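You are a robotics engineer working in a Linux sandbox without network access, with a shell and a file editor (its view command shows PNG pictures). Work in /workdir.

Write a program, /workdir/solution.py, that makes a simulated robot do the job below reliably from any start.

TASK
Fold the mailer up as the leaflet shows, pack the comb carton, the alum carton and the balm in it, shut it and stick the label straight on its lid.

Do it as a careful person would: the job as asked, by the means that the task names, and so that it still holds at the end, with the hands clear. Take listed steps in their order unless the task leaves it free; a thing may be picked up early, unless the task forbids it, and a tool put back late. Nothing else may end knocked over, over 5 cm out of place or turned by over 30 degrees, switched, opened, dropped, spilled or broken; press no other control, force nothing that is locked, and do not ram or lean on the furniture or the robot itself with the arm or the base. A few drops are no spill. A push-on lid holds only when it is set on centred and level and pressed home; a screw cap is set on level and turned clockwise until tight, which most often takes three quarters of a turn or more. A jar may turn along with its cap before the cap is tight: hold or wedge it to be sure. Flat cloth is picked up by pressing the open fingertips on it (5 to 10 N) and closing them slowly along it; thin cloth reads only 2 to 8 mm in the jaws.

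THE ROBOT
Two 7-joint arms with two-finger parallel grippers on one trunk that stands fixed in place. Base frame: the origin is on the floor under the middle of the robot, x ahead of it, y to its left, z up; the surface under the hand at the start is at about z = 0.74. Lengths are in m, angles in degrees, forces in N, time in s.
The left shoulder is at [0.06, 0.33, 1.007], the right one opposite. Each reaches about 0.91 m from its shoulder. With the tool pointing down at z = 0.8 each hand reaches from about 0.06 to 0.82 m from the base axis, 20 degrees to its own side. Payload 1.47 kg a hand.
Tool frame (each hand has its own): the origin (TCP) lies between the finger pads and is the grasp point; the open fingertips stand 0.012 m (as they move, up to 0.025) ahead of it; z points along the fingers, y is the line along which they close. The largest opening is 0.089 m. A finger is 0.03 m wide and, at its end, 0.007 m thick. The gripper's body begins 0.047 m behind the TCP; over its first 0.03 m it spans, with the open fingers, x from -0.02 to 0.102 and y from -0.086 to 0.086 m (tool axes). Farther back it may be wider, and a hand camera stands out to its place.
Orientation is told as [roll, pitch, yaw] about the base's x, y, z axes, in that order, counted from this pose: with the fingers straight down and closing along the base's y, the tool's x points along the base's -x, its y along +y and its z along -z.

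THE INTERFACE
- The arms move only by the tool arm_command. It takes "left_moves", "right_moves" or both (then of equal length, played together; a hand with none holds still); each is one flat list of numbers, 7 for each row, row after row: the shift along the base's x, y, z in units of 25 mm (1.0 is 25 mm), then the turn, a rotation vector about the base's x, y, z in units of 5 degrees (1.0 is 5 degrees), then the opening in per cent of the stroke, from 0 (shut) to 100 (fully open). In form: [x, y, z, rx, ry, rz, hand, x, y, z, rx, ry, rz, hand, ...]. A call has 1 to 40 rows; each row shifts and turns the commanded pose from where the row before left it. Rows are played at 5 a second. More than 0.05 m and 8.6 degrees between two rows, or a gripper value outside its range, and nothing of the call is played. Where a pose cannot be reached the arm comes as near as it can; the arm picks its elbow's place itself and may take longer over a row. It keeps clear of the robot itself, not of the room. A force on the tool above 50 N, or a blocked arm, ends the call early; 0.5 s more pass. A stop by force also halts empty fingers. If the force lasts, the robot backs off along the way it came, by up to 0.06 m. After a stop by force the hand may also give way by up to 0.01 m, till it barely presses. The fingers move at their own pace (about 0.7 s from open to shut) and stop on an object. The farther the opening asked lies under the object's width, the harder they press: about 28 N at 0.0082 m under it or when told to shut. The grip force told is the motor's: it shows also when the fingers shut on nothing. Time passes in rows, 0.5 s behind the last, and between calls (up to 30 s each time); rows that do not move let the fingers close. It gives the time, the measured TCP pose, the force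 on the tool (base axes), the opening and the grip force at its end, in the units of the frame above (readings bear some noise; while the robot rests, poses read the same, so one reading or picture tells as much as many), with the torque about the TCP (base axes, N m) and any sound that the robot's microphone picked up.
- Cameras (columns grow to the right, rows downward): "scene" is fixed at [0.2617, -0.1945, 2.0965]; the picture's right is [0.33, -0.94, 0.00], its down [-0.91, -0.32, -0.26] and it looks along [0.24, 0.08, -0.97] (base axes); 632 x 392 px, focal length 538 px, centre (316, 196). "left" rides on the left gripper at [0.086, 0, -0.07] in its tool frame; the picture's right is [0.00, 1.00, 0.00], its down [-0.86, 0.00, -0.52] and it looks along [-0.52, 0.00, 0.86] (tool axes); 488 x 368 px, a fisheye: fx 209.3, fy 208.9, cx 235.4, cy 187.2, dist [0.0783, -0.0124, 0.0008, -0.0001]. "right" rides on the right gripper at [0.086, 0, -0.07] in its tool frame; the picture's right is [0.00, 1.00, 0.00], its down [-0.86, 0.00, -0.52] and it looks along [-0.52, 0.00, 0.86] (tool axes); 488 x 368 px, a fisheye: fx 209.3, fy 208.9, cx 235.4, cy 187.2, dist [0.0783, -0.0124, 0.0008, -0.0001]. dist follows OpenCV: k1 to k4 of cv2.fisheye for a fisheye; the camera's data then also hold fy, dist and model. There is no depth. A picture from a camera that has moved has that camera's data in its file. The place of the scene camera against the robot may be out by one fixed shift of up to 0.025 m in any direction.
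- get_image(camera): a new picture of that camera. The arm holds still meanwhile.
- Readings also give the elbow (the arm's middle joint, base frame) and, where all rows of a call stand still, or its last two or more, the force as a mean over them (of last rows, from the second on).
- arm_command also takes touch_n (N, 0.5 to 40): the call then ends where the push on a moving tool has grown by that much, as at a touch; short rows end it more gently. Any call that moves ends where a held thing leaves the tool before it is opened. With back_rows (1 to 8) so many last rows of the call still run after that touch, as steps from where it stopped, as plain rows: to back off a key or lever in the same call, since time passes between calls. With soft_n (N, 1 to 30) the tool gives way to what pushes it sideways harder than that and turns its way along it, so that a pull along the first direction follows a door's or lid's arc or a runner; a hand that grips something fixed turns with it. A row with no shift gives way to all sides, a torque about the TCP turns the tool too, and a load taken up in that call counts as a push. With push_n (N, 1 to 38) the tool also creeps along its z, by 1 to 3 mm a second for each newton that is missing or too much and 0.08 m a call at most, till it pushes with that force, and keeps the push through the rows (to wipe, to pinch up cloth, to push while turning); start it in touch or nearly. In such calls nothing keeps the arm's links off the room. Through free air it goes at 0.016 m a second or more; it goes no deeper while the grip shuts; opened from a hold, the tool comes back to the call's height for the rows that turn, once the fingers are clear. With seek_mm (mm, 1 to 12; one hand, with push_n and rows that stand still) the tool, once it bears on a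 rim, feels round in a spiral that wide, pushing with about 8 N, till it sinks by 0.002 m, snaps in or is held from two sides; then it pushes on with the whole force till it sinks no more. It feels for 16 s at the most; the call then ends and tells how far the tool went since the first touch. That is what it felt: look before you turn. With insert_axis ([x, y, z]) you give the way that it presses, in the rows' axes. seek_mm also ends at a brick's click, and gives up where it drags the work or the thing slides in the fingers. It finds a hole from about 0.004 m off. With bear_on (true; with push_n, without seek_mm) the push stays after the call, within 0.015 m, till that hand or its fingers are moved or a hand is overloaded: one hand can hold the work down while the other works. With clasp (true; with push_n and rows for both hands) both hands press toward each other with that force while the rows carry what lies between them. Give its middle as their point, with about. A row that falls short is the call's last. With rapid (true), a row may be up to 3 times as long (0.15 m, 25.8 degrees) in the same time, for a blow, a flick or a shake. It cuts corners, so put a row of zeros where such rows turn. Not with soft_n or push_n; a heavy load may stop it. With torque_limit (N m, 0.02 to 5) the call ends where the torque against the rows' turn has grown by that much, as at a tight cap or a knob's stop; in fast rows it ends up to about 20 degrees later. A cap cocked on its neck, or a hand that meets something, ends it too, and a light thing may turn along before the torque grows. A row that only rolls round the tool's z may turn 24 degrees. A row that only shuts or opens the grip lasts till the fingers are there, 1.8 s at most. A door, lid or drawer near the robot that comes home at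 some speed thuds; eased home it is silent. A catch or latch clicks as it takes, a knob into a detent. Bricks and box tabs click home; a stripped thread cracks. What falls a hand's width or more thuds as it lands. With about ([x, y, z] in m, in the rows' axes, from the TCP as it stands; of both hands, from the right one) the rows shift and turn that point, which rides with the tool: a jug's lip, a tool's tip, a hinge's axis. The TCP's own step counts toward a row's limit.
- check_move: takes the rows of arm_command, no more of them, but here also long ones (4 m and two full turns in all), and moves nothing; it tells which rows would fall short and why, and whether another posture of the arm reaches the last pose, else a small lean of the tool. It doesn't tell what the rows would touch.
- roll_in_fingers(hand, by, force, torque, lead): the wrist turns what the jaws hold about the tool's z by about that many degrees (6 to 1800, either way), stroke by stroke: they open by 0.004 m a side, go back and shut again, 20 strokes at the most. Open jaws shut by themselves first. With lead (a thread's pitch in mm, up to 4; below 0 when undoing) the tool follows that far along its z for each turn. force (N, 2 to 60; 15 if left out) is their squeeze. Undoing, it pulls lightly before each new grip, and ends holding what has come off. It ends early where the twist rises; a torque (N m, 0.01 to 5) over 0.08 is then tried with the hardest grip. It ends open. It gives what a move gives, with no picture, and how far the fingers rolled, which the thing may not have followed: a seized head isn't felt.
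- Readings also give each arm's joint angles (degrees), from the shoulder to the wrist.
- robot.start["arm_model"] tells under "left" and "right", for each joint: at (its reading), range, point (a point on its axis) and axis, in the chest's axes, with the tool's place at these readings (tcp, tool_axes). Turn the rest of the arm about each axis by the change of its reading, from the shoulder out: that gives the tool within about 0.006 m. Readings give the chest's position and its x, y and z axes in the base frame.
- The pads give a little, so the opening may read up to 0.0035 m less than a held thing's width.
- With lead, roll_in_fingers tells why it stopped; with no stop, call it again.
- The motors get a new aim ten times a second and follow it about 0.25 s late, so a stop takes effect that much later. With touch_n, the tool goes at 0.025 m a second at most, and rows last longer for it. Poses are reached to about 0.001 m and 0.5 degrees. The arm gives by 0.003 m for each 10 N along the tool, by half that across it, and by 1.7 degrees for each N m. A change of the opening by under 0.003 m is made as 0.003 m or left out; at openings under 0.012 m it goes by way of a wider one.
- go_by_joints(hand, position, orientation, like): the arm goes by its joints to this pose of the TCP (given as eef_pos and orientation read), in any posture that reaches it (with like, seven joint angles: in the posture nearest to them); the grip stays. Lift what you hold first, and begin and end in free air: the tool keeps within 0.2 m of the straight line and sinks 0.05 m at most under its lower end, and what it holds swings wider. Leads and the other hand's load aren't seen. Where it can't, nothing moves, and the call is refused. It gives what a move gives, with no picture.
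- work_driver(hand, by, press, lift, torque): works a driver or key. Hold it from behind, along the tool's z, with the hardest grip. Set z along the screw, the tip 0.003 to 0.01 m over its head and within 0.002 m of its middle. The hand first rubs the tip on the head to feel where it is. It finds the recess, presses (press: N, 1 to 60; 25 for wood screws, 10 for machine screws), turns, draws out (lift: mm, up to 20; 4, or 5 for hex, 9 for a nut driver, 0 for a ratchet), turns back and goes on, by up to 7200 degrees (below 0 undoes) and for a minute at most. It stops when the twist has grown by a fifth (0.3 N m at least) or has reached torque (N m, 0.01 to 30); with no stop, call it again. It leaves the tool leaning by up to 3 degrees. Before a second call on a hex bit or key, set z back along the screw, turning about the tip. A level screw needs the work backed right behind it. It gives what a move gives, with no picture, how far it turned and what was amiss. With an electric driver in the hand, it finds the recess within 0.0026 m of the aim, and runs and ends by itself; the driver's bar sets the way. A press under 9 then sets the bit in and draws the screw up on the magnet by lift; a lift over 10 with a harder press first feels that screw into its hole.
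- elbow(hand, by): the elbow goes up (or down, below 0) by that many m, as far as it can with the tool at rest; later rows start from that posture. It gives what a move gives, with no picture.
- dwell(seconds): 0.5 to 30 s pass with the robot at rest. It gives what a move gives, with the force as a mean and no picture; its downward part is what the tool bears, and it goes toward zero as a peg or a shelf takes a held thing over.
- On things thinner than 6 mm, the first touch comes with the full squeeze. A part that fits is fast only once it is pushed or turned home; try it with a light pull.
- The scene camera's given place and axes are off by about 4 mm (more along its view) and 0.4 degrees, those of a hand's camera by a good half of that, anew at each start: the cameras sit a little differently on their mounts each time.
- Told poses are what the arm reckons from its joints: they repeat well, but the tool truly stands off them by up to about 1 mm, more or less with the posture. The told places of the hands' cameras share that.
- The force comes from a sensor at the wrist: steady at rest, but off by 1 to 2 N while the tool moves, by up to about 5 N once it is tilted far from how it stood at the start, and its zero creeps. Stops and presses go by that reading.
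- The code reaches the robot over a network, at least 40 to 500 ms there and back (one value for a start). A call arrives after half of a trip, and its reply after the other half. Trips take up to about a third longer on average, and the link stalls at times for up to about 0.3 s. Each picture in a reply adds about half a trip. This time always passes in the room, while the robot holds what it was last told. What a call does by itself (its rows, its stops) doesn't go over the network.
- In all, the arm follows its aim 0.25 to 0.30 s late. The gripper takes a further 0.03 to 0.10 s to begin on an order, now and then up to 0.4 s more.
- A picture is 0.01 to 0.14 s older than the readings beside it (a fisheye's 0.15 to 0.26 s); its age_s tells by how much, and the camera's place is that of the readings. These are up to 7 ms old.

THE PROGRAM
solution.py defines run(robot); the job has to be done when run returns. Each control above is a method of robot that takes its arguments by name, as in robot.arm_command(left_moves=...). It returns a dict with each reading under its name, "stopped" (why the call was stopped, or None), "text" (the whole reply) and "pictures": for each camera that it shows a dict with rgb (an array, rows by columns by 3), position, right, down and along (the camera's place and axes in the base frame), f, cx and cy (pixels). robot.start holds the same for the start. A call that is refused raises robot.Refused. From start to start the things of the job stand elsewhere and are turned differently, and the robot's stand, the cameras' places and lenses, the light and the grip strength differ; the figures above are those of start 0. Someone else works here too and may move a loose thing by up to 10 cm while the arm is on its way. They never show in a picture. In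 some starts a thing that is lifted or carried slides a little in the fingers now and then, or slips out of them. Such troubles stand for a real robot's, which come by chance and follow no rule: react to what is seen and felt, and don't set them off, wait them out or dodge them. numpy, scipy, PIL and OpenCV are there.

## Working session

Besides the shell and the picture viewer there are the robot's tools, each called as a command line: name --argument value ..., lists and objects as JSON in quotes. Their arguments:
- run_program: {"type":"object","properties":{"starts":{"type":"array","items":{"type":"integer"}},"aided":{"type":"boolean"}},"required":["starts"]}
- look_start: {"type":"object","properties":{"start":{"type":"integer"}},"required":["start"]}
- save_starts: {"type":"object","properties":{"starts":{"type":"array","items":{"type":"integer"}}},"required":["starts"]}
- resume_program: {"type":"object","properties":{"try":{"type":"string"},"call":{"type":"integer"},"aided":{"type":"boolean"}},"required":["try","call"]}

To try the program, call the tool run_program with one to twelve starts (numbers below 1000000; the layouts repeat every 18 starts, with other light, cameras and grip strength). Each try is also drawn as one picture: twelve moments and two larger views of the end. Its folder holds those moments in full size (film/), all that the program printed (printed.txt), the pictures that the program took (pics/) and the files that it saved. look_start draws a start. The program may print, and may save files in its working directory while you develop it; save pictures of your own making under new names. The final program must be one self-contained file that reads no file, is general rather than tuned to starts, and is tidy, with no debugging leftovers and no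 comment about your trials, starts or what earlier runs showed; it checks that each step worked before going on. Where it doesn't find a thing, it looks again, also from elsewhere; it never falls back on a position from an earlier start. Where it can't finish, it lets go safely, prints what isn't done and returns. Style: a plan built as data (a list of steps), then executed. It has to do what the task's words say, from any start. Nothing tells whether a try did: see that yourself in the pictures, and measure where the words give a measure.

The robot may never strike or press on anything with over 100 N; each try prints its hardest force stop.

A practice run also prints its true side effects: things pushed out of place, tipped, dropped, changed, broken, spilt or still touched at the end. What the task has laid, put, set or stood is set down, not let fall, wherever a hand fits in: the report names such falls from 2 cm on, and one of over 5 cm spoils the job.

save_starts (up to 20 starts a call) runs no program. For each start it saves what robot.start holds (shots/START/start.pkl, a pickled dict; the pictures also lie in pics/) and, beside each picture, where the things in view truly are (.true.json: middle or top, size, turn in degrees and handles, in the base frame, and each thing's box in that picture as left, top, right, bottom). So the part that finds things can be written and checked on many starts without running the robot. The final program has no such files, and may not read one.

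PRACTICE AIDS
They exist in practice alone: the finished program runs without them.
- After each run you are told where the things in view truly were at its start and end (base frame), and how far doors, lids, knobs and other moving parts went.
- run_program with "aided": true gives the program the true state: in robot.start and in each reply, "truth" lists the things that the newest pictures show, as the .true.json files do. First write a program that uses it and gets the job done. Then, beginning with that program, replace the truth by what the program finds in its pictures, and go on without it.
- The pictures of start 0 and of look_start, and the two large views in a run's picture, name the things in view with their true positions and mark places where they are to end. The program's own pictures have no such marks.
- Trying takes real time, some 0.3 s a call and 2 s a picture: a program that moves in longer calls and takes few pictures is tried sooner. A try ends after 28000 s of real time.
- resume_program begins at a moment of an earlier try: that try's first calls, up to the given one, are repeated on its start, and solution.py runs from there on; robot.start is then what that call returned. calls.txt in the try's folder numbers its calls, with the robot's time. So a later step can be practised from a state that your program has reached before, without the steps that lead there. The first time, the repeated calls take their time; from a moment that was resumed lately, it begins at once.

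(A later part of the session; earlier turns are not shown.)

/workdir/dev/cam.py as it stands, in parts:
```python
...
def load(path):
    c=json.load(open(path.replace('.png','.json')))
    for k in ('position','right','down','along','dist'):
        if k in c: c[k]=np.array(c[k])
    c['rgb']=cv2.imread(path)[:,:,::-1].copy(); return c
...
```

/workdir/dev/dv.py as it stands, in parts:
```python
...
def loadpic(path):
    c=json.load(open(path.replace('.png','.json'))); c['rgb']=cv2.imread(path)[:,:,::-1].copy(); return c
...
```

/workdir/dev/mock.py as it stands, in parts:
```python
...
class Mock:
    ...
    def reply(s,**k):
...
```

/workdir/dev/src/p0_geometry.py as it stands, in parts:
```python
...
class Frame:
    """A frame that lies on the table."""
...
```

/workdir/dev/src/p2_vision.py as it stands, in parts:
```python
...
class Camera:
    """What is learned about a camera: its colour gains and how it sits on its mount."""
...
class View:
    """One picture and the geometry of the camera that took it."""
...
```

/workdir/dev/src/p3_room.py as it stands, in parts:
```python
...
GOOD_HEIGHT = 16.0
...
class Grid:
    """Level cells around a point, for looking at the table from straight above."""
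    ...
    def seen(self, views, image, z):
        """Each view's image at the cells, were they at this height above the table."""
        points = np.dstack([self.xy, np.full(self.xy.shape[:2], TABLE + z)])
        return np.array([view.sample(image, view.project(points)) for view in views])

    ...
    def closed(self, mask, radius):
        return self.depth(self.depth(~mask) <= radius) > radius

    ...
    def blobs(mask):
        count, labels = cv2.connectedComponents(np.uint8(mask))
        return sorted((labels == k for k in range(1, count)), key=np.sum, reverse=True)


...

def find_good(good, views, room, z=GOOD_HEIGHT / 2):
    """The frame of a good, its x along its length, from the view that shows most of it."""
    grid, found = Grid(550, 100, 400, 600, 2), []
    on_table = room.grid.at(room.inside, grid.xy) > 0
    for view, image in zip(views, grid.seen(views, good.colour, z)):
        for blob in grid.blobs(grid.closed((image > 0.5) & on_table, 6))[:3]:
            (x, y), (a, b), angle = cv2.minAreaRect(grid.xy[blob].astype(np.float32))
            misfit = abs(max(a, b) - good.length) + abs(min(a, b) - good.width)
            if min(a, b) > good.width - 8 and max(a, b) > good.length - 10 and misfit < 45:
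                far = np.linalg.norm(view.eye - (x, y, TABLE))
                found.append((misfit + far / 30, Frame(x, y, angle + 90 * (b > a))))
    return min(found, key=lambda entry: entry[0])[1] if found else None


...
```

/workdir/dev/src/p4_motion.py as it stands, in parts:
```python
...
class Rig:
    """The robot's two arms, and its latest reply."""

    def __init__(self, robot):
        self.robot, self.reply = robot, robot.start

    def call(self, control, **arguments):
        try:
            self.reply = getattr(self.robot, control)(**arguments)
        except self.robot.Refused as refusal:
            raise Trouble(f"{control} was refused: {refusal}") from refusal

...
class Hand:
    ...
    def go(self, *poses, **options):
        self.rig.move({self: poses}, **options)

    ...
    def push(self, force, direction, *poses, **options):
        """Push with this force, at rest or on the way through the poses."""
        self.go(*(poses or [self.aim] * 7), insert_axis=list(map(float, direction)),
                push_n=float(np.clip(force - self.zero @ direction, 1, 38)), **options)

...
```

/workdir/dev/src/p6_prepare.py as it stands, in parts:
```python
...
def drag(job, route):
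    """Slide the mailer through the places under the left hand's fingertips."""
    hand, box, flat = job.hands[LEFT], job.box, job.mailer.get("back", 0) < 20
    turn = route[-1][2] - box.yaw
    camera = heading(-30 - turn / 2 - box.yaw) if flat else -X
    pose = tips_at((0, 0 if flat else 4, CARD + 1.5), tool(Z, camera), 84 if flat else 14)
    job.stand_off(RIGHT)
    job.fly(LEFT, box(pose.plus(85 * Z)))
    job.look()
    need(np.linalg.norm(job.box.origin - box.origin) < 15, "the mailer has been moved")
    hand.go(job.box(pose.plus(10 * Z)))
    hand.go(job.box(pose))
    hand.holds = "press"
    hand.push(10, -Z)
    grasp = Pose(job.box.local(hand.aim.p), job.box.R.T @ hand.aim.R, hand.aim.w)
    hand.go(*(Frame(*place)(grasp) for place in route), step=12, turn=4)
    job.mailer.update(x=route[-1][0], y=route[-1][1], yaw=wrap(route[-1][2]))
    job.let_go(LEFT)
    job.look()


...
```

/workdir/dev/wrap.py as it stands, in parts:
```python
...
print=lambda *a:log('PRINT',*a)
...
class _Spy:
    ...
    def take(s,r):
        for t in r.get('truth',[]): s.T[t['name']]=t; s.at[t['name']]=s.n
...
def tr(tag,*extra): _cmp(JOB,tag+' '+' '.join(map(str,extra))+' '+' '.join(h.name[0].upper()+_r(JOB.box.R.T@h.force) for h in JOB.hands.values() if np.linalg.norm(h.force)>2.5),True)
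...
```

```bash
cd /workdir/dev; cat src/p8_pack.py src/p9_close.py src/pz_plan.py wrap.py; cat last sheet
```

```text
# ---------------------------------------------------------------- packing

CARRY_HEIGHT = 42.0    # of the fingertips, for a good on its way over the table


def pick_up(job, good, lean):
    """Take a good by its long sides with the left hand, which leans toward its camera."""
    hand = job.hands[LEFT]

    def grasp(frame, z, w):
        def strain(toward):
            arm = frame.origin + WRIST * sin(lean) * toward - hand.shoulder
            twist = abs(wrap(bearing(toward) - bearing(arm)))
            return abs(np.linalg.norm(arm[:2]) - 430) + 0.3 * twist + 5 * max(0, twist - 140)

        turns = range(0, 360, 30 if good.length == good.width else 180)
        toward = min((heading(frame.yaw + turn) for turn in turns), key=strain)
        return tips_at(frame.origin + z * Z, leaning(lean, toward, toward), w)

    for _ in range(4):
        expected = job.goods[good]
        job.fly(LEFT, grasp(expected, 70, good.width + 22))
        seen = job.goods[good] = find_good(good, job.photograph(LEFT), job.room) or seek(job, good)
        if np.linalg.norm(seen.origin - expected.origin) < 20:
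            break
    else:
        raise Trouble(f"the {good.name} does not lie still")
    hand.go(*hand.crossing(grasp(seen, 40, good.width + 22), 0))
    hand.go(grasp(seen, GOOD_HEIGHT / 2, good.width + 22))
    hand.go(grasp(seen, GOOD_HEIGHT / 2, good.width + 2))
    hand.grip(good.width - 9)
    need(abs(hand.pose.w - good.width + 1.5) < 4, f"the fingers missed the {good.name}")
    hand.carries = good
    hand.shift((CARRY_HEIGHT - GOOD_HEIGHT / 2) * Z)


def seek(job, good):
    """Look for a good from several places above the table."""
    for x, y, twist in ((460, 330, 0), (430, 300, -110), (560, 150, 60), (400, 430, 90)):
        job.fly(LEFT, tips_at((x, y, TABLE + 250), tool(Z, heading(twist))))
        frame = find_good(good, job.photograph(), job.room)
        if frame:
            return frame
    raise Trouble(f"the {good.name} is nowhere to be seen")


def set_aside(job, good, spot):
    hand = job.hands[LEFT]
    pick_up(job, good, 12)
    start = job.goods[good]
    hand.shift(spot - start.origin, step=25)
    hand.shift((GOOD_HEIGHT / 2 - CARRY_HEIGHT + 0.5) * Z, step=12)
    hand.carries = None
    hand.grip(good.width + 22)
    hand.shift(70 * Z)
    job.goods[good] = find_good(good, job.photograph(LEFT), job.room) or seek(job, good)


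def pack(job, good):
    """Set a good down in the box: the comb on its floor, the others on the comb."""
    hand, lengthwise = job.hands[LEFT], good == COMB
    if good in job.packed:
        return
    if lengthwise:
        job.press_side_wall(RIGHT)    # the hand's knuckles will lean on the lid
    else:
        job.stand_off(RIGHT)
    pick_up(job, good, 0 if lengthwise else 15)
    R, (u, v, z) = tool(Z, -X) if lengthwise else leaning(15, -Y, -Y), good.place

    def at(*point):
        return job.box(tips_at(point, R, good.width)).opened(hand.aim.w)

    beside = job.box.local(hand.aim.p)
    hand.shift(job.box.R @ (min(0, -260 - beside[0]), 0, 0))
    hand.go(*hand.crossing(at(-260, -40, CARRY_HEIGHT), 0), at(-260, -40, 60), at(-170, -40, 90))
    job.look()
    way_in = [(u, -35 if lengthwise else -15, 90), (u, v, 84), (u, v + 3 * lengthwise, 60),
              (u, v + 3 * lengthwise, z)]
    hand.go(*(at(*point) for point in way_in), hand_rest := at(*way_in[-1]), step=18)
    hand.carries = None
    hand.go(hand_rest.opened(good.width + 5))
    hand.go(*(at(*point) for point in way_in[::-1]), step=20)
    job.packed.append(good)
    frame = find_good(good, job.photograph(LEFT), job.room, z - 4)


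# ---------------------------------------------------------------- shutting and labelling

def crease_flap(job):
    """Grip the flap from the left and roll the wrist about its crease."""
    hand, crease = job.hands[LEFT], Crease((-54, FLOOR_V, 150.1), Z, -Y)

    def on_flap(angle, w=0.0, out=0.0):
        return tips_at(crease.at(angle, 40, 0) - out * X, tool(-X, -crease.along(angle)), w)

    job.stand_off(LEFT)
    job.press_side_wall(RIGHT)
    aside = job.box(tips_at((-200, 0, 230), leaning(30, -X, -X), 40))
    job.fly(LEFT, aside)
    hand.go(job.box(on_flap(0, 40, 96)), job.box(on_flap(0, 40)))
    hand.grip(0)
    need(1 < hand.pose.w < 5, "the fingers missed the flap")
    trace(job, hand, on_flap, [*span(0, 128, 8), 128, *span(128, 70, 8)])
    hand.grip(40)
    hand.go(job.box(on_flap(70, 40, 96)), aside.opened(0))
    job.expect({"flap": 66})
    job.look("flap")
    need(job.mailer["flap"] > 50, "the flap sprang back")


def crease_wing(job, s):
    """Sweep a wing forward, then pinch it flat against the lid."""
    hand, R = job.hands[s], slanted(s, 38, 0, -s * X)
    crease = Crease((s * 72.2, FLOOR_V, 106), s * X, -Y)

    def behind_wing(angle):
        if angle <= 60:
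            return blade(R, crease.at(angle, 38) - 4 * Z, crease.inward(angle))
        spot = crease.at(angle, ramp(angle, (60, 40), (110, 36), (150, 30)))
        finger = ramp(angle, (60, 7), (100, 0))
        w = max(0, ramp(angle, (150, 48), (180, 45)) - spot[1] - finger)
        return tips_at(spot, R, w, (15, -np.sign(R[1, 1]) * (w / 2 + finger), 0))

    job.stand_off(s)
    job.press_side_wall(-s)
    job.fly(s, job.box(behind_wing(-20).plus((s * 70, 8, 30))))
    job.look()
    hand.go(job.box(behind_wing(-20).plus(8 * Y)))
    trace(job, hand, behind_wing, [*span(-20, 60, 10), 60, 61, 61, *span(61, 175, 8), 175])
    hand.grip(0)
    trace(job, hand, behind_wing, span(170, 66, 12))
    hand.shift(job.box.R @ (s * 70, 0, 30))
    job.expect({("wing", s): 100})
    job.look(("wing", s))
    need(job.mailer["wing", s] > 80, "the wing sprang back")


def shut_lid(job):
    """Bring the lid down between the open fingers, the front one keeping the flap bent in."""
    hand, lid = job.hands[RIGHT], Crease((10, 42, 65.5), Z, -Y)

    def astride(angle, bend=124):
        flap = Crease(lid.at(angle, 83.5, 0), lid.along(angle), lid.inward(angle))
        lean, normal = ramp(angle, (0, -18), (58, 18)), lid.inward(angle)
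        across, w = np.array([0, cos(lean), sin(lean)]), 36 + ramp(bend, (90, 12), (122, 0))
        reach = 38 if bend <= 110 else min(
            40, (lid.at(angle, 0) - flap.at(bend, 0) - 36 * across) @ normal / (flap.along(bend) @ normal))
        return tips_at(flap.at(bend, reach) + across * w / 2, leaning(lean, -Y, X), w)

    def on_lid(angle):
        lean = ramp(angle, (60, 18), (80, 0))
        return tips_at(lid.at(angle, 42) - 33 * np.array([0, cos(lean), sin(lean)]),
                       leaning(lean, -Y, X), 66)

    job.stand_off(RIGHT)
    job.press_side_wall(LEFT)
    job.fly(RIGHT, job.box(astride(0, 60).plus(25 * Z)))
    job.look()
    trace(job, hand, lambda bend: astride(0, bend), [*span(60, 124), 124])
    trace(job, hand, astride, [*span(0, 59, 3), 59])
    trace(job, hand, on_lid, [60, 61, 61, *span(61, 90, 3), 90])
    hand.shift(25 * Z, step=5)
    hand.go(job.box(tips_at((0, -25, 90), tool(Z, X))))
    dab(job, hand, (0, -25), tool(Z, X), 10)
    job.expect({"lid": 91, "flap": 88})
    job.stand_off(*SIDES)
    job.look("lid")
    need(job.mailer["lid"] > 86, "the lid sprang open")


def dab(job, hand, spot, R, force):
    """Press once on the lid with the shut fingers."""
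    hand.go(*(job.box(tips_at((*spot, LID_TOP + z), R)) for z in (16, 5)), step=12)
    hand.push(force, -Z)
    hand.ease_off(18 * Z)


def pinching(tilt, swing=0.0):
    """Tool axes for holding the label by its right end, one finger above and one below."""
    return rot(Z, -swing) @ leaning(90 - tilt, X, -Y)


def take_label(job):
    """Pinch the label's overhang and draw it off the feeder."""
    hand = job.hands[RIGHT]

    def at(u, z, tilt):
        return job.feeder(tips_at((u, -18, z), pinching(tilt), 22))

    job.fly(RIGHT, at(110, 140, 60))
    job.feeder = find_label(job.photograph(RIGHT), *job.feeder.origin[:2], 110)
    need(job.feeder, "the label is not in sight")
    hand.go(at(60, 83, 20), at(48, 78, 20))
    hand.go(at(25, 76.5, 20), step=10)
    hand.grip(0)
    hand.go(hand.aim.plus(job.feeder.R @ (0, -15, 5)), step=3)
    hand.go(hand.aim.plus(job.feeder.R @ (0, -25, 10)), step=5)
    hand.shift(50 * Z)


def stick_label(job):
    """Lay the label's far end on the lid, press it there, let go and press the rest."""
    hand, presser, R = job.hands[RIGHT], job.hands[LEFT], leaning(11, -X, -Y)
    take_label(job)

    def at(u, z):
        return job.box(tips_at((u, -18, LID_TOP + z), pinching(25)))

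    job.fly(RIGHT, at(44, 60))
    job.fly(LEFT, job.box(tips_at((-30, -20, 190), leaning(30, -X, -Y))))
    job.look()
    hand.go(at(36, 38), at(36, 38), step=10)
    hand.go(at(36, 32), at(40.5, 22), at(43.5, 11.5), step=3)
    presser.go(job.box(tips_at((-2, 0, 90), R)))
    presser.go(job.box(tips_at((-2, 0, LID_TOP + 5), R)), step=6)
    presser.push(6, -Z, bear_on=True)
    hand.go(*[hand.aim.plus(2 * Z).opened(6)] * 3)
    hand.shift(job.box.R @ (30, 0, 2), step=3)
    hand.shift(job.box.R @ (60, 0, 50))
    presser.ease_off(18 * Z)
    job.stand_off(RIGHT)
    for spot in ((20, 0), (36, 0), (50, 8), (50, -8), (-12, 0)):
        dab(job, presser, spot, tool(Z, -Y), 6)
    job.stand_off(LEFT)
    job.look()


# ---------------------------------------------------------------- the plan

class Step(NamedTuple):
    aim: str
    action: Callable
    arguments: tuple = ()


PLAN = [
    Step("find the mailer, the goods and the label", survey),
    Step("lay the mailer square to the robot", bring_to, (FOR_BACK_WALL,)),
    Step("start the back wall's crease", start_back_wall),
    Step("fold the back wall up", fold_back_wall),
    Step("make room for the front wall", bring_to, (FOR_FRONT_WALL,)),
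    Step("start the front wall's crease", start_front_wall),
    Step("fold the front wall up", fold_front_wall),
    Step("make room for the sides", bring_to, (FOR_THE_REST,)),
    Step("turn the right back ear in", fold_back_ear, (RIGHT,)),
    Step("turn the right front ear in", fold_front_ear, (RIGHT,)),
    Step("turn the left back ear in", fold_back_ear, (LEFT,)),
    Step("turn the left front ear in", fold_front_ear, (LEFT,)),
    Step("roll and lock the left side", roll_side, (LEFT,)),
    Step("roll and lock the right side", roll_side, (RIGHT,)),
    Step("stand the back wall upright", stand_back_wall),
    Step("pack the comb carton", pack, (COMB,)),
    Step("pack the alum carton", pack, (ALUM,)),
    Step("pack the balm", pack, (BALM,)),
    Step("crease the tuck flap", crease_flap),
    Step("turn the left wing in", crease_wing, (LEFT,)),
    Step("turn the right wing in", crease_wing, (RIGHT,)),
    Step("shut the lid", shut_lid),
    Step("stick the label on the lid", stick_label),
]
ATTEMPTS = 4


def get_clear(job):
    """Let go of everything, gently, and lift both hands."""
    for s, hand in job.hands.items():
        if not hand.holds:
            hand.withdraw(60)
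    job.stand_off(*SIDES)


def carry_out(job, step):
    for _ in range(ATTEMPTS):
        try:
            step.action(job, *step.arguments)
            return True
        except Trouble as trouble:
            print(f"Trying to {step.aim}: {trouble}.")
            get_clear(job)
    return False


def run(robot):
    job = Job(robot)
    for index, step in enumerate(PLAN):
        if not carry_out(job, step):
            print("Not done: " + "; ".join(left.aim for left in PLAN[index:]) + ".")
            return
    print("The mailer is folded, packed, shut and labelled.")


# ======== dev wrapper
import pickle as _pk, base64 as _b64, traceback as _tb, time as _time, sys as _sys
_LOG=open('log.txt','w')
def log(*a): _LOG.write(' '.join(map(str,a))+'\n'); _LOG.flush()
print=lambda *a:log('PRINT',*a)
def _r(v,n=0): return str(np.round(np.asarray(v,float),n).tolist() if n else np.round(np.asarray(v,float)).astype(int).tolist()).replace(' ','')
_N={'front':('fw','mailer front wall'),'back':('bw','mailer back wall'),'lid':('l','mailer lid'),'flap':('tf','mailer tuck flap')}
for _s,_w in ((-1,'left'),(1,'right')):
    for _k,_a,_n in (('front ear','fe','front ear'),('back ear','be','back ear'),('wing','lw','lid wing'),('outer','ow','outer wall'),('top','wt','wall top'),('inner','iw','inner wall')): _N[_k,_s]=(_w[0]+_a,f'mailer {_w} {_n}')
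class _Spy:
    def __init__(s,r,n): s._r=r; s.n=n; s.T={}; s.at={}; s.Refused=r.Refused; s.start=r.start; s.take(r.start); s.last=r.start
    def take(s,r):
        for t in r.get('truth',[]): s.T[t['name']]=t; s.at[t['name']]=s.n
    def __getattr__(s,k):
        f=getattr(s._r,k)
        def g(**kw):
            s.n+=1; r=f(**kw); s.take(r); s.last=r
            if r.get('heard'): log('   heard',r['heard'],'at',s.n)
            if r.get('stopped'): log('   stop',s.n,r['stopped'][:90])
            return r
        return g
def _say(job):
    r=SPY.last
    for h in job.hands.values(): log('    ',h.name[0],_r(h.pose.p),_r(r[h.name+'_orientation']),'F',_r(h.force),'w',round(h.pose.w,1),'q',_r(r[h.name+'_joint angles']))
    log('    ',[l[:200] for l in r['text'].split('\n') if ':' not in l[:28] and l.strip()])
def _cmp(job,tag='',full=False,est=None):
    m=SPY.T.get('mailer'); e=est or job.mailer
    if not m: return log(' ',SPY.n,tag,_r([e['x'],e['y'],e['yaw']]))
    d=np.array([e['x']-m['centre'][0]*1000,e['y']-m['centre'][1]*1000,wrap(e['yaw']-m['yaw'])]); o=[]
    for k,(a,n) in _N.items():
        if n in SPY.T and SPY.at[n]>=SPY.n-2:
            t=SPY.T[n]['now']
            if abs(t-e.get(k,0))>(4 if k in('front','back','lid') else 10) or abs(t-_SH.get(k,0))>(6 if not full else 2): o.append(f"{a}={t:.0f}/{e.get(k,0):.0f}"); _SH[k]=t
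    if o or full or np.abs(d[:2]).max()>1.6 or abs(d[2])>1.1 or m['tilt']>1: log(' ',SPY.n,tag,_r([e['x'],e['y'],e['yaw']]),'err',_r(d,1),*o,*([f"tilt{m['tilt']}"] if m['tilt']>1 else []))
    _ERR.append(np.abs(d))
_SH={}; _ERR=[]
def _dump(job):
    d={k:v for k,v in job.__dict__.items() if k in('mailer','folds','cameras','room','feeder')}; d['packed']=[g.name for g in job.packed]
    d=dict(d,cameras={k:c.__dict__ for k,c in job.cameras.items()},room=job.room and {k:(v.clip(0,255).astype(np.uint8)) for k,v in job.room.__dict__.items() if k!='grid'},feeder=job.feeder and job.feeder.__dict__,
           goods={g.name:f and f.__dict__ for g,f in job.goods.items()},hands={s:dict(holds=h.holds,carries=None,zero=h.zero,aim=tuple(h.aim)) for s,h in job.hands.items()})
    return d
def _new(c,d): o=c.__new__(c); o.__dict__.update(d); return o
def _load(job,d):
    d=dict(d); H=d.pop('hands'); G=d.pop('goods'); job.__dict__.update(d)
    job.cameras={k:_new(Camera,v) for k,v in d['cameras'].items()}; job.room=_new(Room,{**{k:v.astype(float) for k,v in d['room'].items()},'grid':Grid(550,0,450,750,4)}); job.feeder=d['feeder'] and _new(Frame,d['feeder'])
    job.goods={g:G[g.name] and _new(Frame,G[g.name]) for g in GOODS if g.name in G}
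    job.packed=[g for g in GOODS if g.name in d['packed']]
    for s,h in job.hands.items(): h.__dict__.update(H[s]); h.aim=Pose(*h.aim)
_look=Job.look
def _look2(job,*a,**k):
    before=dict(mailer=dict(job.mailer),folds=dict(job.folds),args=a,cameras={k:c.__dict__ for k,c in job.cameras.items()})
    try: return _look(job,*a,**k)
    finally:
        _LOOKS.append(dict(before,n=SPY.n,after=dict(job.mailer),T={k:v for k,v in SPY.T.items() if SPY.at[k]>=SPY.n-1},eyes=[v.told_eye for v in job.views]))
        c,d=agreement(MAILER,job.mailer,job.views); _cmp(job,f'look {c}/{d}',c<60 or d>c/8)
Job.look=_look2; _LOOKS=[]
_need=need
def need(c,m):
    if not c: log('  NEED',SPY.n,m,'<',*[f'{f.name}:{(f.line or "")[:0]}{f.lineno}' for f in _tb.extract_stack()[-5:-1]]); _say(JOB)
    _need(c,m)
def _trace(name,after):
    f=globals()[name]
    def g(*a,**k): r=f(*a,**k); after(r,*a); return r
    globals()[name]=g
def _ferr(f,n,k):
    t=SPY.T.get(n)
    return None if f is None else _r([*(f.origin[:2]-np.array(t['centre'][:2])*1000),(f.yaw-t['yaw']+k/2)%k-k/2]) if t else _r([*f.origin[:2],f.yaw])
_trace('find_good',lambda r,g,*a:log('  found',g.name[:4],_ferr(r,g.name,180 if g!=BALM else 1)) if VERB or r is None else 0)
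_trace('find_label',lambda r,*a:log('  found label',_ferr(r,'label',360)))
_trace('set_aside',lambda r,job,g,spot:log('  aside',g.name,_r(spot[:2])))
_trace('drag',lambda r,job,route:log('  drag to',_r(route[-1]),'via',_r(route[len(route)//3]),'got',_r([job.mailer[k] for k in('x','y','yaw')])))
def tr(tag,*extra): _cmp(JOB,tag+' '+' '.join(map(str,extra))+' '+' '.join(h.name[0].upper()+_r(JOB.box.R.T@h.force) for h in JOB.hands.values() if np.linalg.norm(h.force)>2.5),True)
def run(robot):
    global SPY,JOB
    SPY=_Spy(robot,OFFSET); states={}
    if STATE:
        import zlib
        job=JOB=Job.__new__(Job); job.rig=Rig(SPY); job.hands={s:Hand(job.rig,s) for s in SIDES}; job.views=[]; _load(job,_pk.loads(zlib.decompress(_b64.b64decode(STATE))))
    else: job=JOB=Job(SPY)
    try:
        for i,step in list(enumerate(PLAN))[FIRST:LAST]:
            states[i]=(SPY.n,_dump(job)); n0=SPY.n
            if VERB: log('==',i,step.aim,'@',SPY.n)
            ok=carry_out(job,step); _cmp(job,f'<{i} {step.action.__name__} @{n0}',True)
            if i==0: log('  mounts',*[_r(c.mount,2) for c in job.cameras.values()],'stations',*[_r(best_place(job.room,s)[:2]) for s in STATIONS])
            if not ok: log('FAILED',i,step.aim); break
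        else: states[i+1]=(SPY.n,_dump(job)); log('END',SPY.n,'t',round(SPY.last['time']),'max err',_r(np.max(_ERR,0),1) if _ERR else '')
    except Exception: log(_tb.format_exc()[-900:])
    _pk.dump(dict(states=states,looks=_LOOKS),open('dev.pkl','wb'))
#!/bin/bash
# last N [width]: logs of the newest N runs
for d in $(ls -d /workdir/runs/* | tail -${1:-1}); do echo "# $(basename $d)"; cut -c1-${2:-220} $(find $d -name log.txt); done
#!/usr/bin/env python
import cv2,glob,numpy as np,sys
n=int(sys.argv[1]); cols=int(sys.argv[2]); pat=sys.argv[3] if len(sys.argv)>3 else '*t'; sc=float(sys.argv[4]) if len(sys.argv)>4 else 1
d=sorted(glob.glob('/workdir/runs/*'))[-1]; f=sorted(glob.glob(f'{d}/pics/{pat}.png'))[-n:]; print([x.split('/')[-1] for x in f])
I=[cv2.resize(cv2.imread(x),(int(488*sc),int(368*sc)),interpolation=cv2.INTER_CUBIC) for x in f]; I+=[I[0]*0]*(-len(I)%cols)
cv2.imwrite('/tmp/a.png',np.vstack([np.hstack(I[i:i+cols]) for i in range(0,len(I),cols)]))
```

```bash
cd /workdir/dev; ./mk tries=2 verb=1
```

```text
(no output)
```

run_program --starts '[17]' --aided true

```text
start 17: the program ran to its end; ended at 36 s after 19 calls; force stops 0; side effects: none; picture: runs/044_start17/film.png
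truly, at the start (base frame, m): mailer middle [0.523, 0.006, 0.741], turned -84.0 degrees; comb carton middle [0.725, 0.213, 0.748], turned 43.0 degrees; mailer inside top [0.527, 0.006, 0.743], turned -84.0 degrees; alum carton middle [0.626, 0.296, 0.748], turned 26.0 degrees; balm middle [0.421, 0.208, 0.748], turned -79.0 degrees; label middle [0.534, -0.373, 0.815], turned -97.0 degrees; mailer left inner wall middle [0.505, 0.192, 0.741], turned to -0.0 degrees (shut 90.0, open 0.0); mailer left wall top middle [0.508, 0.157, 0.741], turned to -0.0 degrees (shut 90.0, open 0.0); mailer left outer wall middle [0.512, 0.121, 0.741], turned to -0.0 degrees (shut 90.0, open 0.0); mailer left front ear middle [0.44, 0.097, 0.741], turned to -0.0 degrees (shut 90.0, open 0.0); mailer left back ear middle [0.587, 0.112, 0.741], turned to 0.0 degrees (shut 90.0, open 0.0); mailer right front ear middle [0.459, -0.1, 0.741], turned to -0.0 degrees (shut 90.0, open 0.0); mailer front wall middle [0.448, -0.002, 0.741], turned to 0.0 degrees (shut 90.0, open 0.0); mailer left lid wing middle [0.662, 0.116, 0.741], turned to 0.0 degrees (shut 90.0, open 0.0); mailer right outer wall middle [0.535, -0.109, 0.741], turned to -0.0 degrees (shut 90.0, open 0.0); mailer right wall top middle [0.539, -0.145, 0.741], turned to -0.0 degrees (shut 90.0, open 0.0)
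truly, at the end (base frame, m): mailer middle [0.523, 0.006, 0.741], turned -84.0 degrees; comb carton middle [0.725, 0.213, 0.748], turned 43.0 degrees; mailer inside top [0.527, 0.006, 0.743], turned -84.0 degrees; alum carton middle [0.626, 0.296, 0.748], turned 26.0 degrees; balm middle [0.421, 0.208, 0.748], turned -79.0 degrees; label middle [0.534, -0.373, 0.815], turned -97.0 degrees; mailer left outer wall middle [0.512, 0.121, 0.741], turned to -0.0 degrees (shut 90.0, open 0.0); mailer left front ear middle [0.44, 0.097, 0.741], turned to -0.0 degrees (shut 90.0, open 0.0); mailer left wall top middle [0.508, 0.157, 0.741], turned to -0.0 degrees (shut 90.0, open 0.0); mailer left back ear middle [0.587, 0.112, 0.741], turned to 0.0 degrees (shut 90.0, open 0.0); mailer front wall middle [0.448, -0.002, 0.741], turned to 0.0 degrees (shut 90.0, open 0.0); mailer left inner wall middle [0.505, 0.192, 0.741], turned to -0.0 degrees (shut 90.0, open 0.0); mailer back wall middle [0.599, 0.014, 0.741], turned to -0.0 degrees (shut 90.0, open 0.0); mailer left lid wing middle [0.662, 0.116, 0.741], turned to 0.0 degrees (shut 90.0, open 0.0); mailer lid middle [0.673, 0.021, 0.741], turned to -0.0 degrees (shut 90.0, open 0.0); mailer right front ear middle [0.459, -0.1, 0.741], turned to -0.0 degrees (shut 90.0, open 0.0)
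truly, parts that move: mailer left inner wall turns from 90 (shut) to 0 (open) degrees: -0 at the start, -0 to -0 on the way, -0 at the end; mailer left wall top turns from 90 (shut) to 0 (open) degrees: -0 at the start, -0 to -0 on the way, -0 at the end; mailer left outer wall turns from 90 (shut) to 0 (open) degrees: -0 at the start, -0 to -0 on the way, -0 at the end; mailer left front ear turns from 90 (shut) to 0 (open) degrees: -0 at the start, -0 to -0 on the way, -0 at the end; mailer left back ear turns from 90 (shut) to 0 (open) degrees: 0 at the start, 0 to 0 on the way, 0 at the end; mailer right front ear turns from 90 (shut) to 0 (open) degrees: -0 at the start, -0 to -0 on the way, -0 at the end; mailer front wall turns from 90 (shut) to 0 (open) degrees: 0 at the start, 0 to 0 on the way, 0 at the end; mailer left lid wing turns from 90 (shut) to 0 (open) degrees: 0 at the start, 0 to 0 on the way, 0 at the end
```

```bash
cd /workdir/dev; ./last 1 300; cat ../runs/044*/calls.txt | cut -c1-160
```

```text
# 044_start17
== 0 find the mailer, the goods and the label @ 0
__} @{n0}',True)
  File "solution.py", line 1476, in carry_out
    step.action(job, *step.arguments)
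    ~~~~~~~~~~~^^^^^^^^^^^^^^^^^^^^^^
  File "solution.py", line 911, in survey
    job.stand_off(s)
    ~~~~~~~~~~~~~^^^
  File "solution.py", line 763, in stand_off
    if self.hands[s].strayed_from(pose):
       ~~~~~~~~~~~~~~~~~~~~~~~~~~^^^^^^
  File "solution.py", line 623, in strayed_from
    turned = Rotation.from_matrix(self.pose.R @ pose.R.T).magnitude()
                                  ^^^^^^^^^
  File "solution.py", line 607, in pose
    R = Rotation.from_euler("xyz", self.reading("orientation"), degrees=True).as_matrix()
                                   ~~~~~~~~~~~~^^^^^^^^^^^^^^^
  File "solution.py", line 603, in reading
    return np.array(self.rig.reply[f"{self.name}_{name}"], float)
                    ~~~~~~~~~~~~~~^^^^^^^^^^^^^^^^^^^^^^^
KeyError: 'left_orientation'

1 3.9 s go_by_joints
2 5.3 s arm_command
3 9.0 s go_by_joints
4 10.5 s arm_command
5 11.6 s dwell
6 11.8 s get_image
7 12.0 s get_image
8 21.7 s arm_command
9 22.6 s arm_command
10 23.7 s dwell
11 23.8 s get_image
12 27.2 s arm_command
13 28.1 s arm_command
14 29.2 s dwell
15 29.4 s get_image
16 33.5 s arm_command
17 34.4 s arm_command
18 35.5 s dwell
19 35.7 s get_image
```

```bash
cd /workdir/dev; python - <<'E'
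import re
p='src/p4_motion.py'; s=open(p).read()
s=s.replace('''"""The robot's two arms, and its latest reply."""''','''"""The robot's two arms, and the latest of each of its readings."""''')
s=s.replace("self.reply = getattr(self.robot, control)(**arguments)","self.reply = {**self.reply, **getattr(self.robot, control)(**arguments)}")
open(p,'w').write(s)
p='wrap.py'; s=open(p).read()
s=s.replace("s.take(r); s.last=r\n","s.take(r); s.last={**s.last,**r}\n")
open(p,'w').write(s)
E
./mk tries=2 verb=1
```

```text
(no output)
```

run_program --starts '[17]' --aided true

```text
start 17: the program ran to its end; ended at 242 s after 145 calls; force stops 0; side effects: none; picture: runs/045_start17/film.png
truly, at the start (base frame, m): mailer middle [0.523, 0.006, 0.741], turned -84.0 degrees; comb carton middle [0.725, 0.213, 0.748], turned 43.0 degrees; mailer inside top [0.527, 0.006, 0.743], turned -84.0 degrees; alum carton middle [0.626, 0.296, 0.748], turned 26.0 degrees; balm middle [0.421, 0.208, 0.748], turned -79.0 degrees; label middle [0.534, -0.373, 0.815], turned -97.0 degrees; mailer left inner wall middle [0.505, 0.192, 0.741], turned to -0.0 degrees (shut 90.0, open 0.0); mailer left wall top middle [0.508, 0.157, 0.741], turned to -0.0 degrees (shut 90.0, open 0.0); mailer left outer wall middle [0.512, 0.121, 0.741], turned to -0.0 degrees (shut 90.0, open 0.0); mailer left front ear middle [0.44, 0.097, 0.741], turned to -0.0 degrees (shut 90.0, open 0.0); mailer left back ear middle [0.587, 0.112, 0.741], turned to 0.0 degrees (shut 90.0, open 0.0); mailer right front ear middle [0.459, -0.1, 0.741], turned to -0.0 degrees (shut 90.0, open 0.0); mailer front wall middle [0.448, -0.002, 0.741], turned to 0.0 degrees (shut 90.0, open 0.0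); mailer left lid wing middle [0.662, 0.116, 0.741], turned to 0.0 degrees (shut 90.0, open 0.0); mailer right outer wall middle [0.535, -0.109, 0.741], turned to -0.0 degrees (shut 90.0, open 0.0); mailer right wall top middle [0.539, -0.145, 0.741], turned to -0.0 degrees (shut 90.0, open 0.0)
truly, at the end (base frame, m): mailer middle [0.445, 0.0, 0.742], turned -87.0 degrees; comb carton middle [0.725, 0.213, 0.748], turned 43.0 degrees; mailer inside top [0.449, 0.0, 0.743], turned -87.0 degrees; alum carton middle [0.626, 0.296, 0.748], turned 26.0 degrees; balm middle [0.42, 0.273, 0.748], turned -86.0 degrees; label middle [0.534, -0.373, 0.815], turned -97.0 degrees; mailer left inner wall middle [0.434, 0.187, 0.742], turned to -0.0 degrees (shut 90.0, open 0.0); mailer right inner wall middle [0.455, -0.186, 0.742], turned to 0.0 degrees (shut 90.0, open 0.0); mailer left wall top middle [0.436, 0.152, 0.742], turned to -0.1 degrees (shut 90.0, open 0.0); mailer right wall top middle [0.453, -0.152, 0.742], turned to 0.0 degrees (shut 90.0, open 0.0); mailer left outer wall middle [0.438, 0.116, 0.742], turned to 0.1 degrees (shut 90.0, open 0.0); mailer right outer wall middle [0.451, -0.116, 0.742], turned to 0.0 degrees (shut 90.0, open 0.0); mailer right front ear middle [0.376, -0.103, 0.742], turned to 0.6 degrees (shut 90.0, open 0.0); mailer left front ear middle [0.365, 0.094, 0.742], turned to 0.4 degrees (shut 90.0, open 0.0); mailer left back ear middle [0.513, 0.103, 0.742], turned to 0.0 degrees (shut 90.0, open 0.0); mailer right back ear middle [0.524, -0.094, 0.742], turned to 0.1 degrees (shut 90.0, open 0.0)
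truly, parts that move: mailer left inner wall turns from 90 (shut) to 0 (open) degrees: -0 at the start, -0 to -0 on the way, -0 at the end; mailer left wall top turns from 90 (shut) to 0 (open) degrees: -0 at the start, -0.1 to -0 on the way, -0.1 at the end; mailer left outer wall turns from 90 (shut) to 0 (open) degrees: -0 at the start, -0 to 0.4 on the way, 0.1 at the end; mailer left front ear turns from 90 (shut) to 0 (open) degrees: -0 at the start, -0 to 0.4 on the way, 0.4 at the end; mailer left back ear turns from 90 (shut) to 0 (open) degrees: 0 at the start, 0 to 0 on the way, 0 at the end; mailer right front ear turns from 90 (shut) to 0 (open) degrees: -0 at the start, -0 to 0.6 on the way, 0.6 at the end; mailer front wall turns from 90 (shut) to 0 (open) degrees: 0 at the start, 0 to 0.2 on the way, 0.2 at the end; mailer left lid wing turns from 90 (shut) to 0 (open) degrees: 0 at the start, 0 to 0.3 on the way, 0.3 at the end
```

```bash
cd /workdir/dev; ./last 1 260
```

```text
# 045_start17
== 0 find the mailer, the goods and the label @ 0
  found comb [1,1,1]
  found alum [0,-1,-1]
  found balm [-1,-1,0]
  found label [1,-1,0]
  38 <0 survey @0 [524,5,-84] err [1.1,-0.8,-0.1]
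  mounts [0.21,2.95,-4.7,0.06,0.23,0.16] [-1.31,0.47,1.51,-0.0,-0.5,0.36] stations [440,0] [485,0] [465,0]
== 1 lay the mailer square to the robot @ 38
  found balm [-4,1,0]
  NEED 46 the fingers missed the balm < clear_the_way:978 g:1558 set_aside:1249 pick_up:1232
     l [423,207,772] [0,-12,150] F [0,-1,4] w 45.0 q [15,13,5,136,-5,43,-6]
     r [504,-185,1003] [0,-15,90] F [0,0,0] w 0.0 q [25,-4,-13,117,15,64,96]
     ["left joints allow a turn about the tool's z of: [210.0, -190.0]"]
PRINT Trying to lay the mailer square to the robot: the fingers missed the balm.
  found balm [-2,3,0]
  found balm [-4,0,0]
  found balm [-4,0,0]
  aside balm [416,274]
   stop 81 stopped in row 3 (left hand): the held thing left the tool; the commanded pose is now the 
   stop 83 stopped in row 2 (left hand): the held thing left the tool; the commanded pose is now the 
  drag to [440,0,-90] via [442,3,-87] got [463,6,-84]
   stop 99 stopped in row 3 (left hand): the held thing left the tool; the commanded pose is now the 
   stop 101 stopped in row 3 (left hand): the held thing left the tool; the commanded pose is now the 
  drag to [440,0,-90] via [451,3,-87] got [455,8,-86]
   stop 115 stopped in row 3 (left hand): the held thing left the tool; the commanded pose is now the 
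   stop 117 stopped in row 3 (left hand): the held thing left the tool; the commanded pose is now the 
  drag to [440,0,-90] via [448,4,-88] got [447,4,-86]
   stop 133 stopped in row 3 (left hand): the held thing left the tool; the commanded pose is now the 
   stop 135 stopped in row 2 (left hand): the held thing left the tool; the commanded pose is now the 
  drag to [440,0,-90] via [443,2,-88] got [444,-1,-87]
PRINT Trying to lay the mailer square to the robot: the mailer does not follow the fingers.
  145 <1 bring_to @38 [444,-1,-87] err [-0.9,-0.8,0.3]
FAILED 1 lay the mailer square to the robot
```

```bash
cd /workdir/dev; sed -n 70,90p ../runs/045*/calls.txt | cut -c1-160; python - <<'E'
import json
for t in json.load(open('/workdir/shots/17/pics/000_scene.true.json')) if 0 else []: print(t)
import glob
f=glob.glob('/workdir/shots/17/**/*scene*.true.json',recursive=True); d=json.load(open(f[0]))
for t in (d if isinstance(d,list) else d['things']):
    if t['name'] in('balm','alum carton','comb carton'): print(t)
E
grep -n "drag" *.py | head; ls ../runs/045*/pics | head -30
```

```text
70 121.3 s dwell
71 121.4 s get_image
72 125.5 s arm_command
73 126.5 s arm_command
74 127.7 s dwell
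75 127.8 s get_image
76 128.0 s get_image
77 129.7 s arm_command
78 130.5 s arm_command
79 132.6 s arm_command
80 139.8 s arm_command
81 140.9 s arm_command
82 142.4 s arm_command
83 143.4 s arm_command
84 144.2 s arm_command
85 145.4 s dwell
86 145.5 s get_image
87 145.7 s get_image
88 151.9 s arm_command
89 152.7 s arm_command
90 154.3 s arm_command
{'name': 'comb carton', 'centre': [0.725, 0.213, 0.748], 'size': [0.11, 0.028, 0.016], 'yaw': 43.0, 'tilt': 0, 'foot_top_z': [0.74, 0.755], 'box': [328, 81, 347, 112]}
{'name': 'alum carton', 'centre': [0.626, 0.296, 0.748], 'size': [0.06, 0.036, 0.016], 'yaw': 26.0, 'tilt': 0, 'foot_top_z': [0.74, 0.755], 'box': [292, 79, 311, 98]}
{'name': 'balm', 'centre': [0.421, 0.208, 0.748], 'size': [0.053, 0.053, 0.016], 'yaw': -79.0, 'tilt': 0, 'foot_top_z': [0.74, 0.755], 'box': [250, 126, 266, 141]}
mock.py:84:    L=[l.strip() for l in open('log.txt') if not l.startswith(('==','     '))and not l.strip().startswith(('found','drag'))]
st1.py:5:    b.go(h,(b.p[h]+N.c-M.c,rot(Z,N.yaw-M.yaw)@b.R[h],None),step=10,ang=3); b.leave(h,[0,0,30]); b.st('dragged')
wrap.py:73:_trace('drag',lambda r,job,route:log('  drag to',_r(route[-1]),'via',_r(route[len(route)//3]),'got',_r([job.mailer[k] for k in('x','y','yaw')])))
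000_left.json
000_left.png
000_right.json
000_right.png
000_scene.json
000_scene.png
008_left.json
008_left.png
009_right.json
009_right.png
014_left.json
014_left.png
019_left.json
019_left.png
024_left.json
024_left.png
031_right.json
031_right.png
036_right.json
036_right.png
041_right.json
041_right.png
046_left.json
046_left.png
047_right.json
047_right.png
052_left.json
052_left.png
069_left.json
069_left.png
```

```bash
cd /workdir/dev; head -8 st1.py; python - <<'E'
import cv2,numpy as np
d='/workdir/runs/045_start17/pics/'
import glob
f=sorted(glob.glob(d+'*left.png')); print([x[-12:-9] for x in f])
I=[cv2.imread(d+n+'_left.png') for n in('052','069')]
cv2.imwrite('/tmp/a.png',np.hstack([cv2.resize(i[60:300,120:360],None,fx=2,fy=2,interpolation=cv2.INTER_CUBIC) for i in I]))
E
```

```text
def start(b):
    for h in H: b.home(h)
    b.pic('scene'); M=b.frame(); N=Frame(M.c+[-40,0,0],-92); R=tool(Z,Y); h='left'
    b.fly(h,M.W([0,0,6],R,88),860); b.go(h,*[STILL]*8,push_n=8); b.st('on')
    b.go(h,(b.p[h]+N.c-M.c,rot(Z,N.yaw-M.yaw)@b.R[h],None),step=10,ang=3); b.leave(h,[0,0,30]); b.st('dragged')
def edge_lift(b,M,h,G,p,out,N,A,cam,name,down=4):
    w=50; out=unit(out); R=tool(out*sind(5)+Z*cosd(5),cam); off=np.array([0,w/2*np.sign(R[:,1]@out),0])
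    edge=lambda:np.round(M.inv(b.tip(h,off)),1).tolist()
['000', '008', '014', '019', '024', '046', '052', '069', '074', '086', '091', '104', '112', '125', '131', '143', '151', '163']
```

View /tmp/a.png

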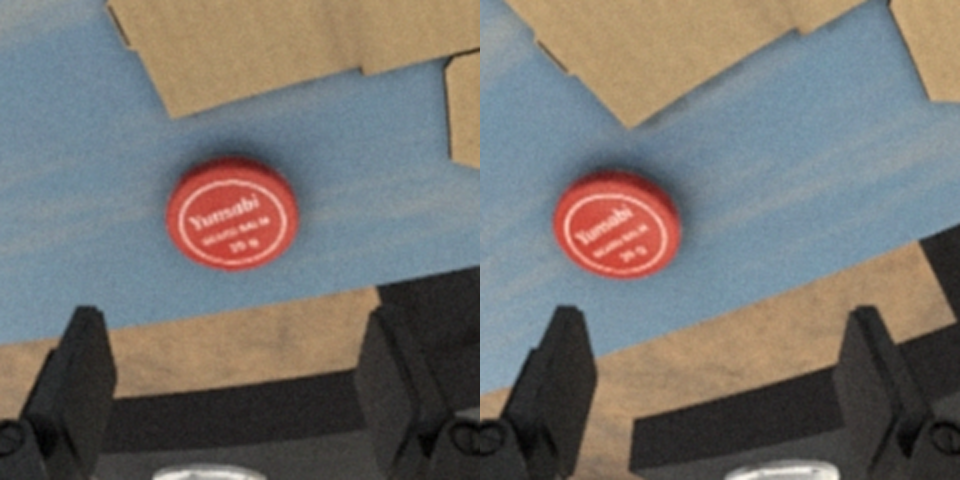

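```bash
cd /workdir/dev; grep -n -i "balm" st*.py | cut -c1-260; grep -rh -i -A3 "balm" ../runs/035*/printed.txt $(find ../runs/035* -name log.txt) | cut -c1-200 | head -20; cat > s/t.py <<'E'
from dv import *
import pickle
for n in ('052','069'):
    pic=loadpic(f'/workdir/runs/045_start17/pics/{n}_left.png'); cam=Camera(loadpic('/workdir/runs/045_start17/pics/000_left.png')['rgb']); cam.mount=np.array([0.21,2.95,-4.7,0.06,0.23,0.16]); v=View(pic,cam)
    g=Grid(420,230,100,100,0.5)
    for z in (0,8,16):
        b=g.blobs(g.closed(g.seen([v],'red',z)[0]>0.5,6))[0]; print(n,z,np.round(cv2.minAreaRect(g.xy[b].astype(np.float32))[:2],1).tolist())
E
./py s/t.py; cat s/dv.py 2>/dev/null || cat dv.py
```

```text
st5.py:7:    d=rot(Z,t['yaw'])@X if name!='balm' else Y
st5.py:22:    pick(b,'balm',53,15); put(b,'balm',53,[(27,-15,90),(27,1,80),(27,1,28)],RF)
picked balm 52.1 21.1
above 470,5,741,-92,0 
down 470,5,741,-92,0 
open 470,5,741,-92,0 
--
balm [27. -0. 26.] 99.0 0
packed 470,5,741,-92,0 
== end at call 295
052 0 [[409.9, 210.0], [59.0, 62.2]]
052 8 [[415.9, 208.6], [55.9, 58.3]]
052 16 [[422.3, 207.3], [54.8, 52.6]]
069 0 [[425.9, 255.1], [58.0, 64.0]]
069 8 [[430.4, 249.6], [54.4, 60.5]]
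069 16 [[434.8, 244.3], [51.6, 56.6]]
"""offline: load the program's parts"""
import glob,json,pickle,time,sys
for _f in sorted(glob.glob('/workdir/dev/src/p*.py')): exec(compile(open(_f).read(),_f,'exec'))
def loadpic(path):
    c=json.load(open(path.replace('.png','.json'))); c['rgb']=cv2.imread(path)[:,:,::-1].copy(); return c
def truths(s):
    T={}
    for c in ('scene','left','right'):
        for t in json.load(open(f'/workdir/shots/{s}/pics/000_{c}.true.json'))['things']: T[t['name']]=t
    return T
def draw(view,state,shape=None,sc=2,image='card',reach=3):
    shape=shape or MAILER; im=cv2.resize(view.rgb.clip(0,255).astype(np.uint8),None,fx=sc,fy=sc,interpolation=cv2.INTER_CUBIC)
    rim,P,_,_=shape.contour(state,view); e=find_edges(shape,state,view,reach,image); ok=set(e.rim)
    for i,p in zip(rim,view.project(P)): cv2.circle(im,tuple(((p+.5)*sc-.5).round().astype(int).tolist()),1,(0,255,0) if i in ok else (255,0,0),-1)
    return im
def save(rgb,p='/tmp/a.png'): cv2.imwrite(p,np.ascontiguousarray(rgb[:,:,::-1]))
def tile(I,cols):
    I=list(I); I+=[I[0]*0]*(-len(I)%cols); return np.vstack([np.hstack(I[i:i+cols]) for i in range(0,len(I),cols)])
```

```bash
cd /workdir/dev; python - <<'E'
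p='src/p6_prepare.py'; s=open(p).read()
s=s.replace("84 if flat else 14","FULL_OPENING if flat else 14")
s=s.replace("hand.go(*(Frame(*place)(grasp) for place in route), step=12, turn=4)","hand.push(10, -Z, *(Frame(*place)(grasp) for place in route), step=12, turn=4)\n    tr('dragged')")
open(p,'w').write(s)
p='src/p3_room.py'; s=open(p).read()
s=s.replace("z=GOOD_HEIGHT / 2):","z=GOOD_HEIGHT - 3):")
open(p,'w').write(s)
E
./mk tries=2 verb=1
```

```text
(no output)
```

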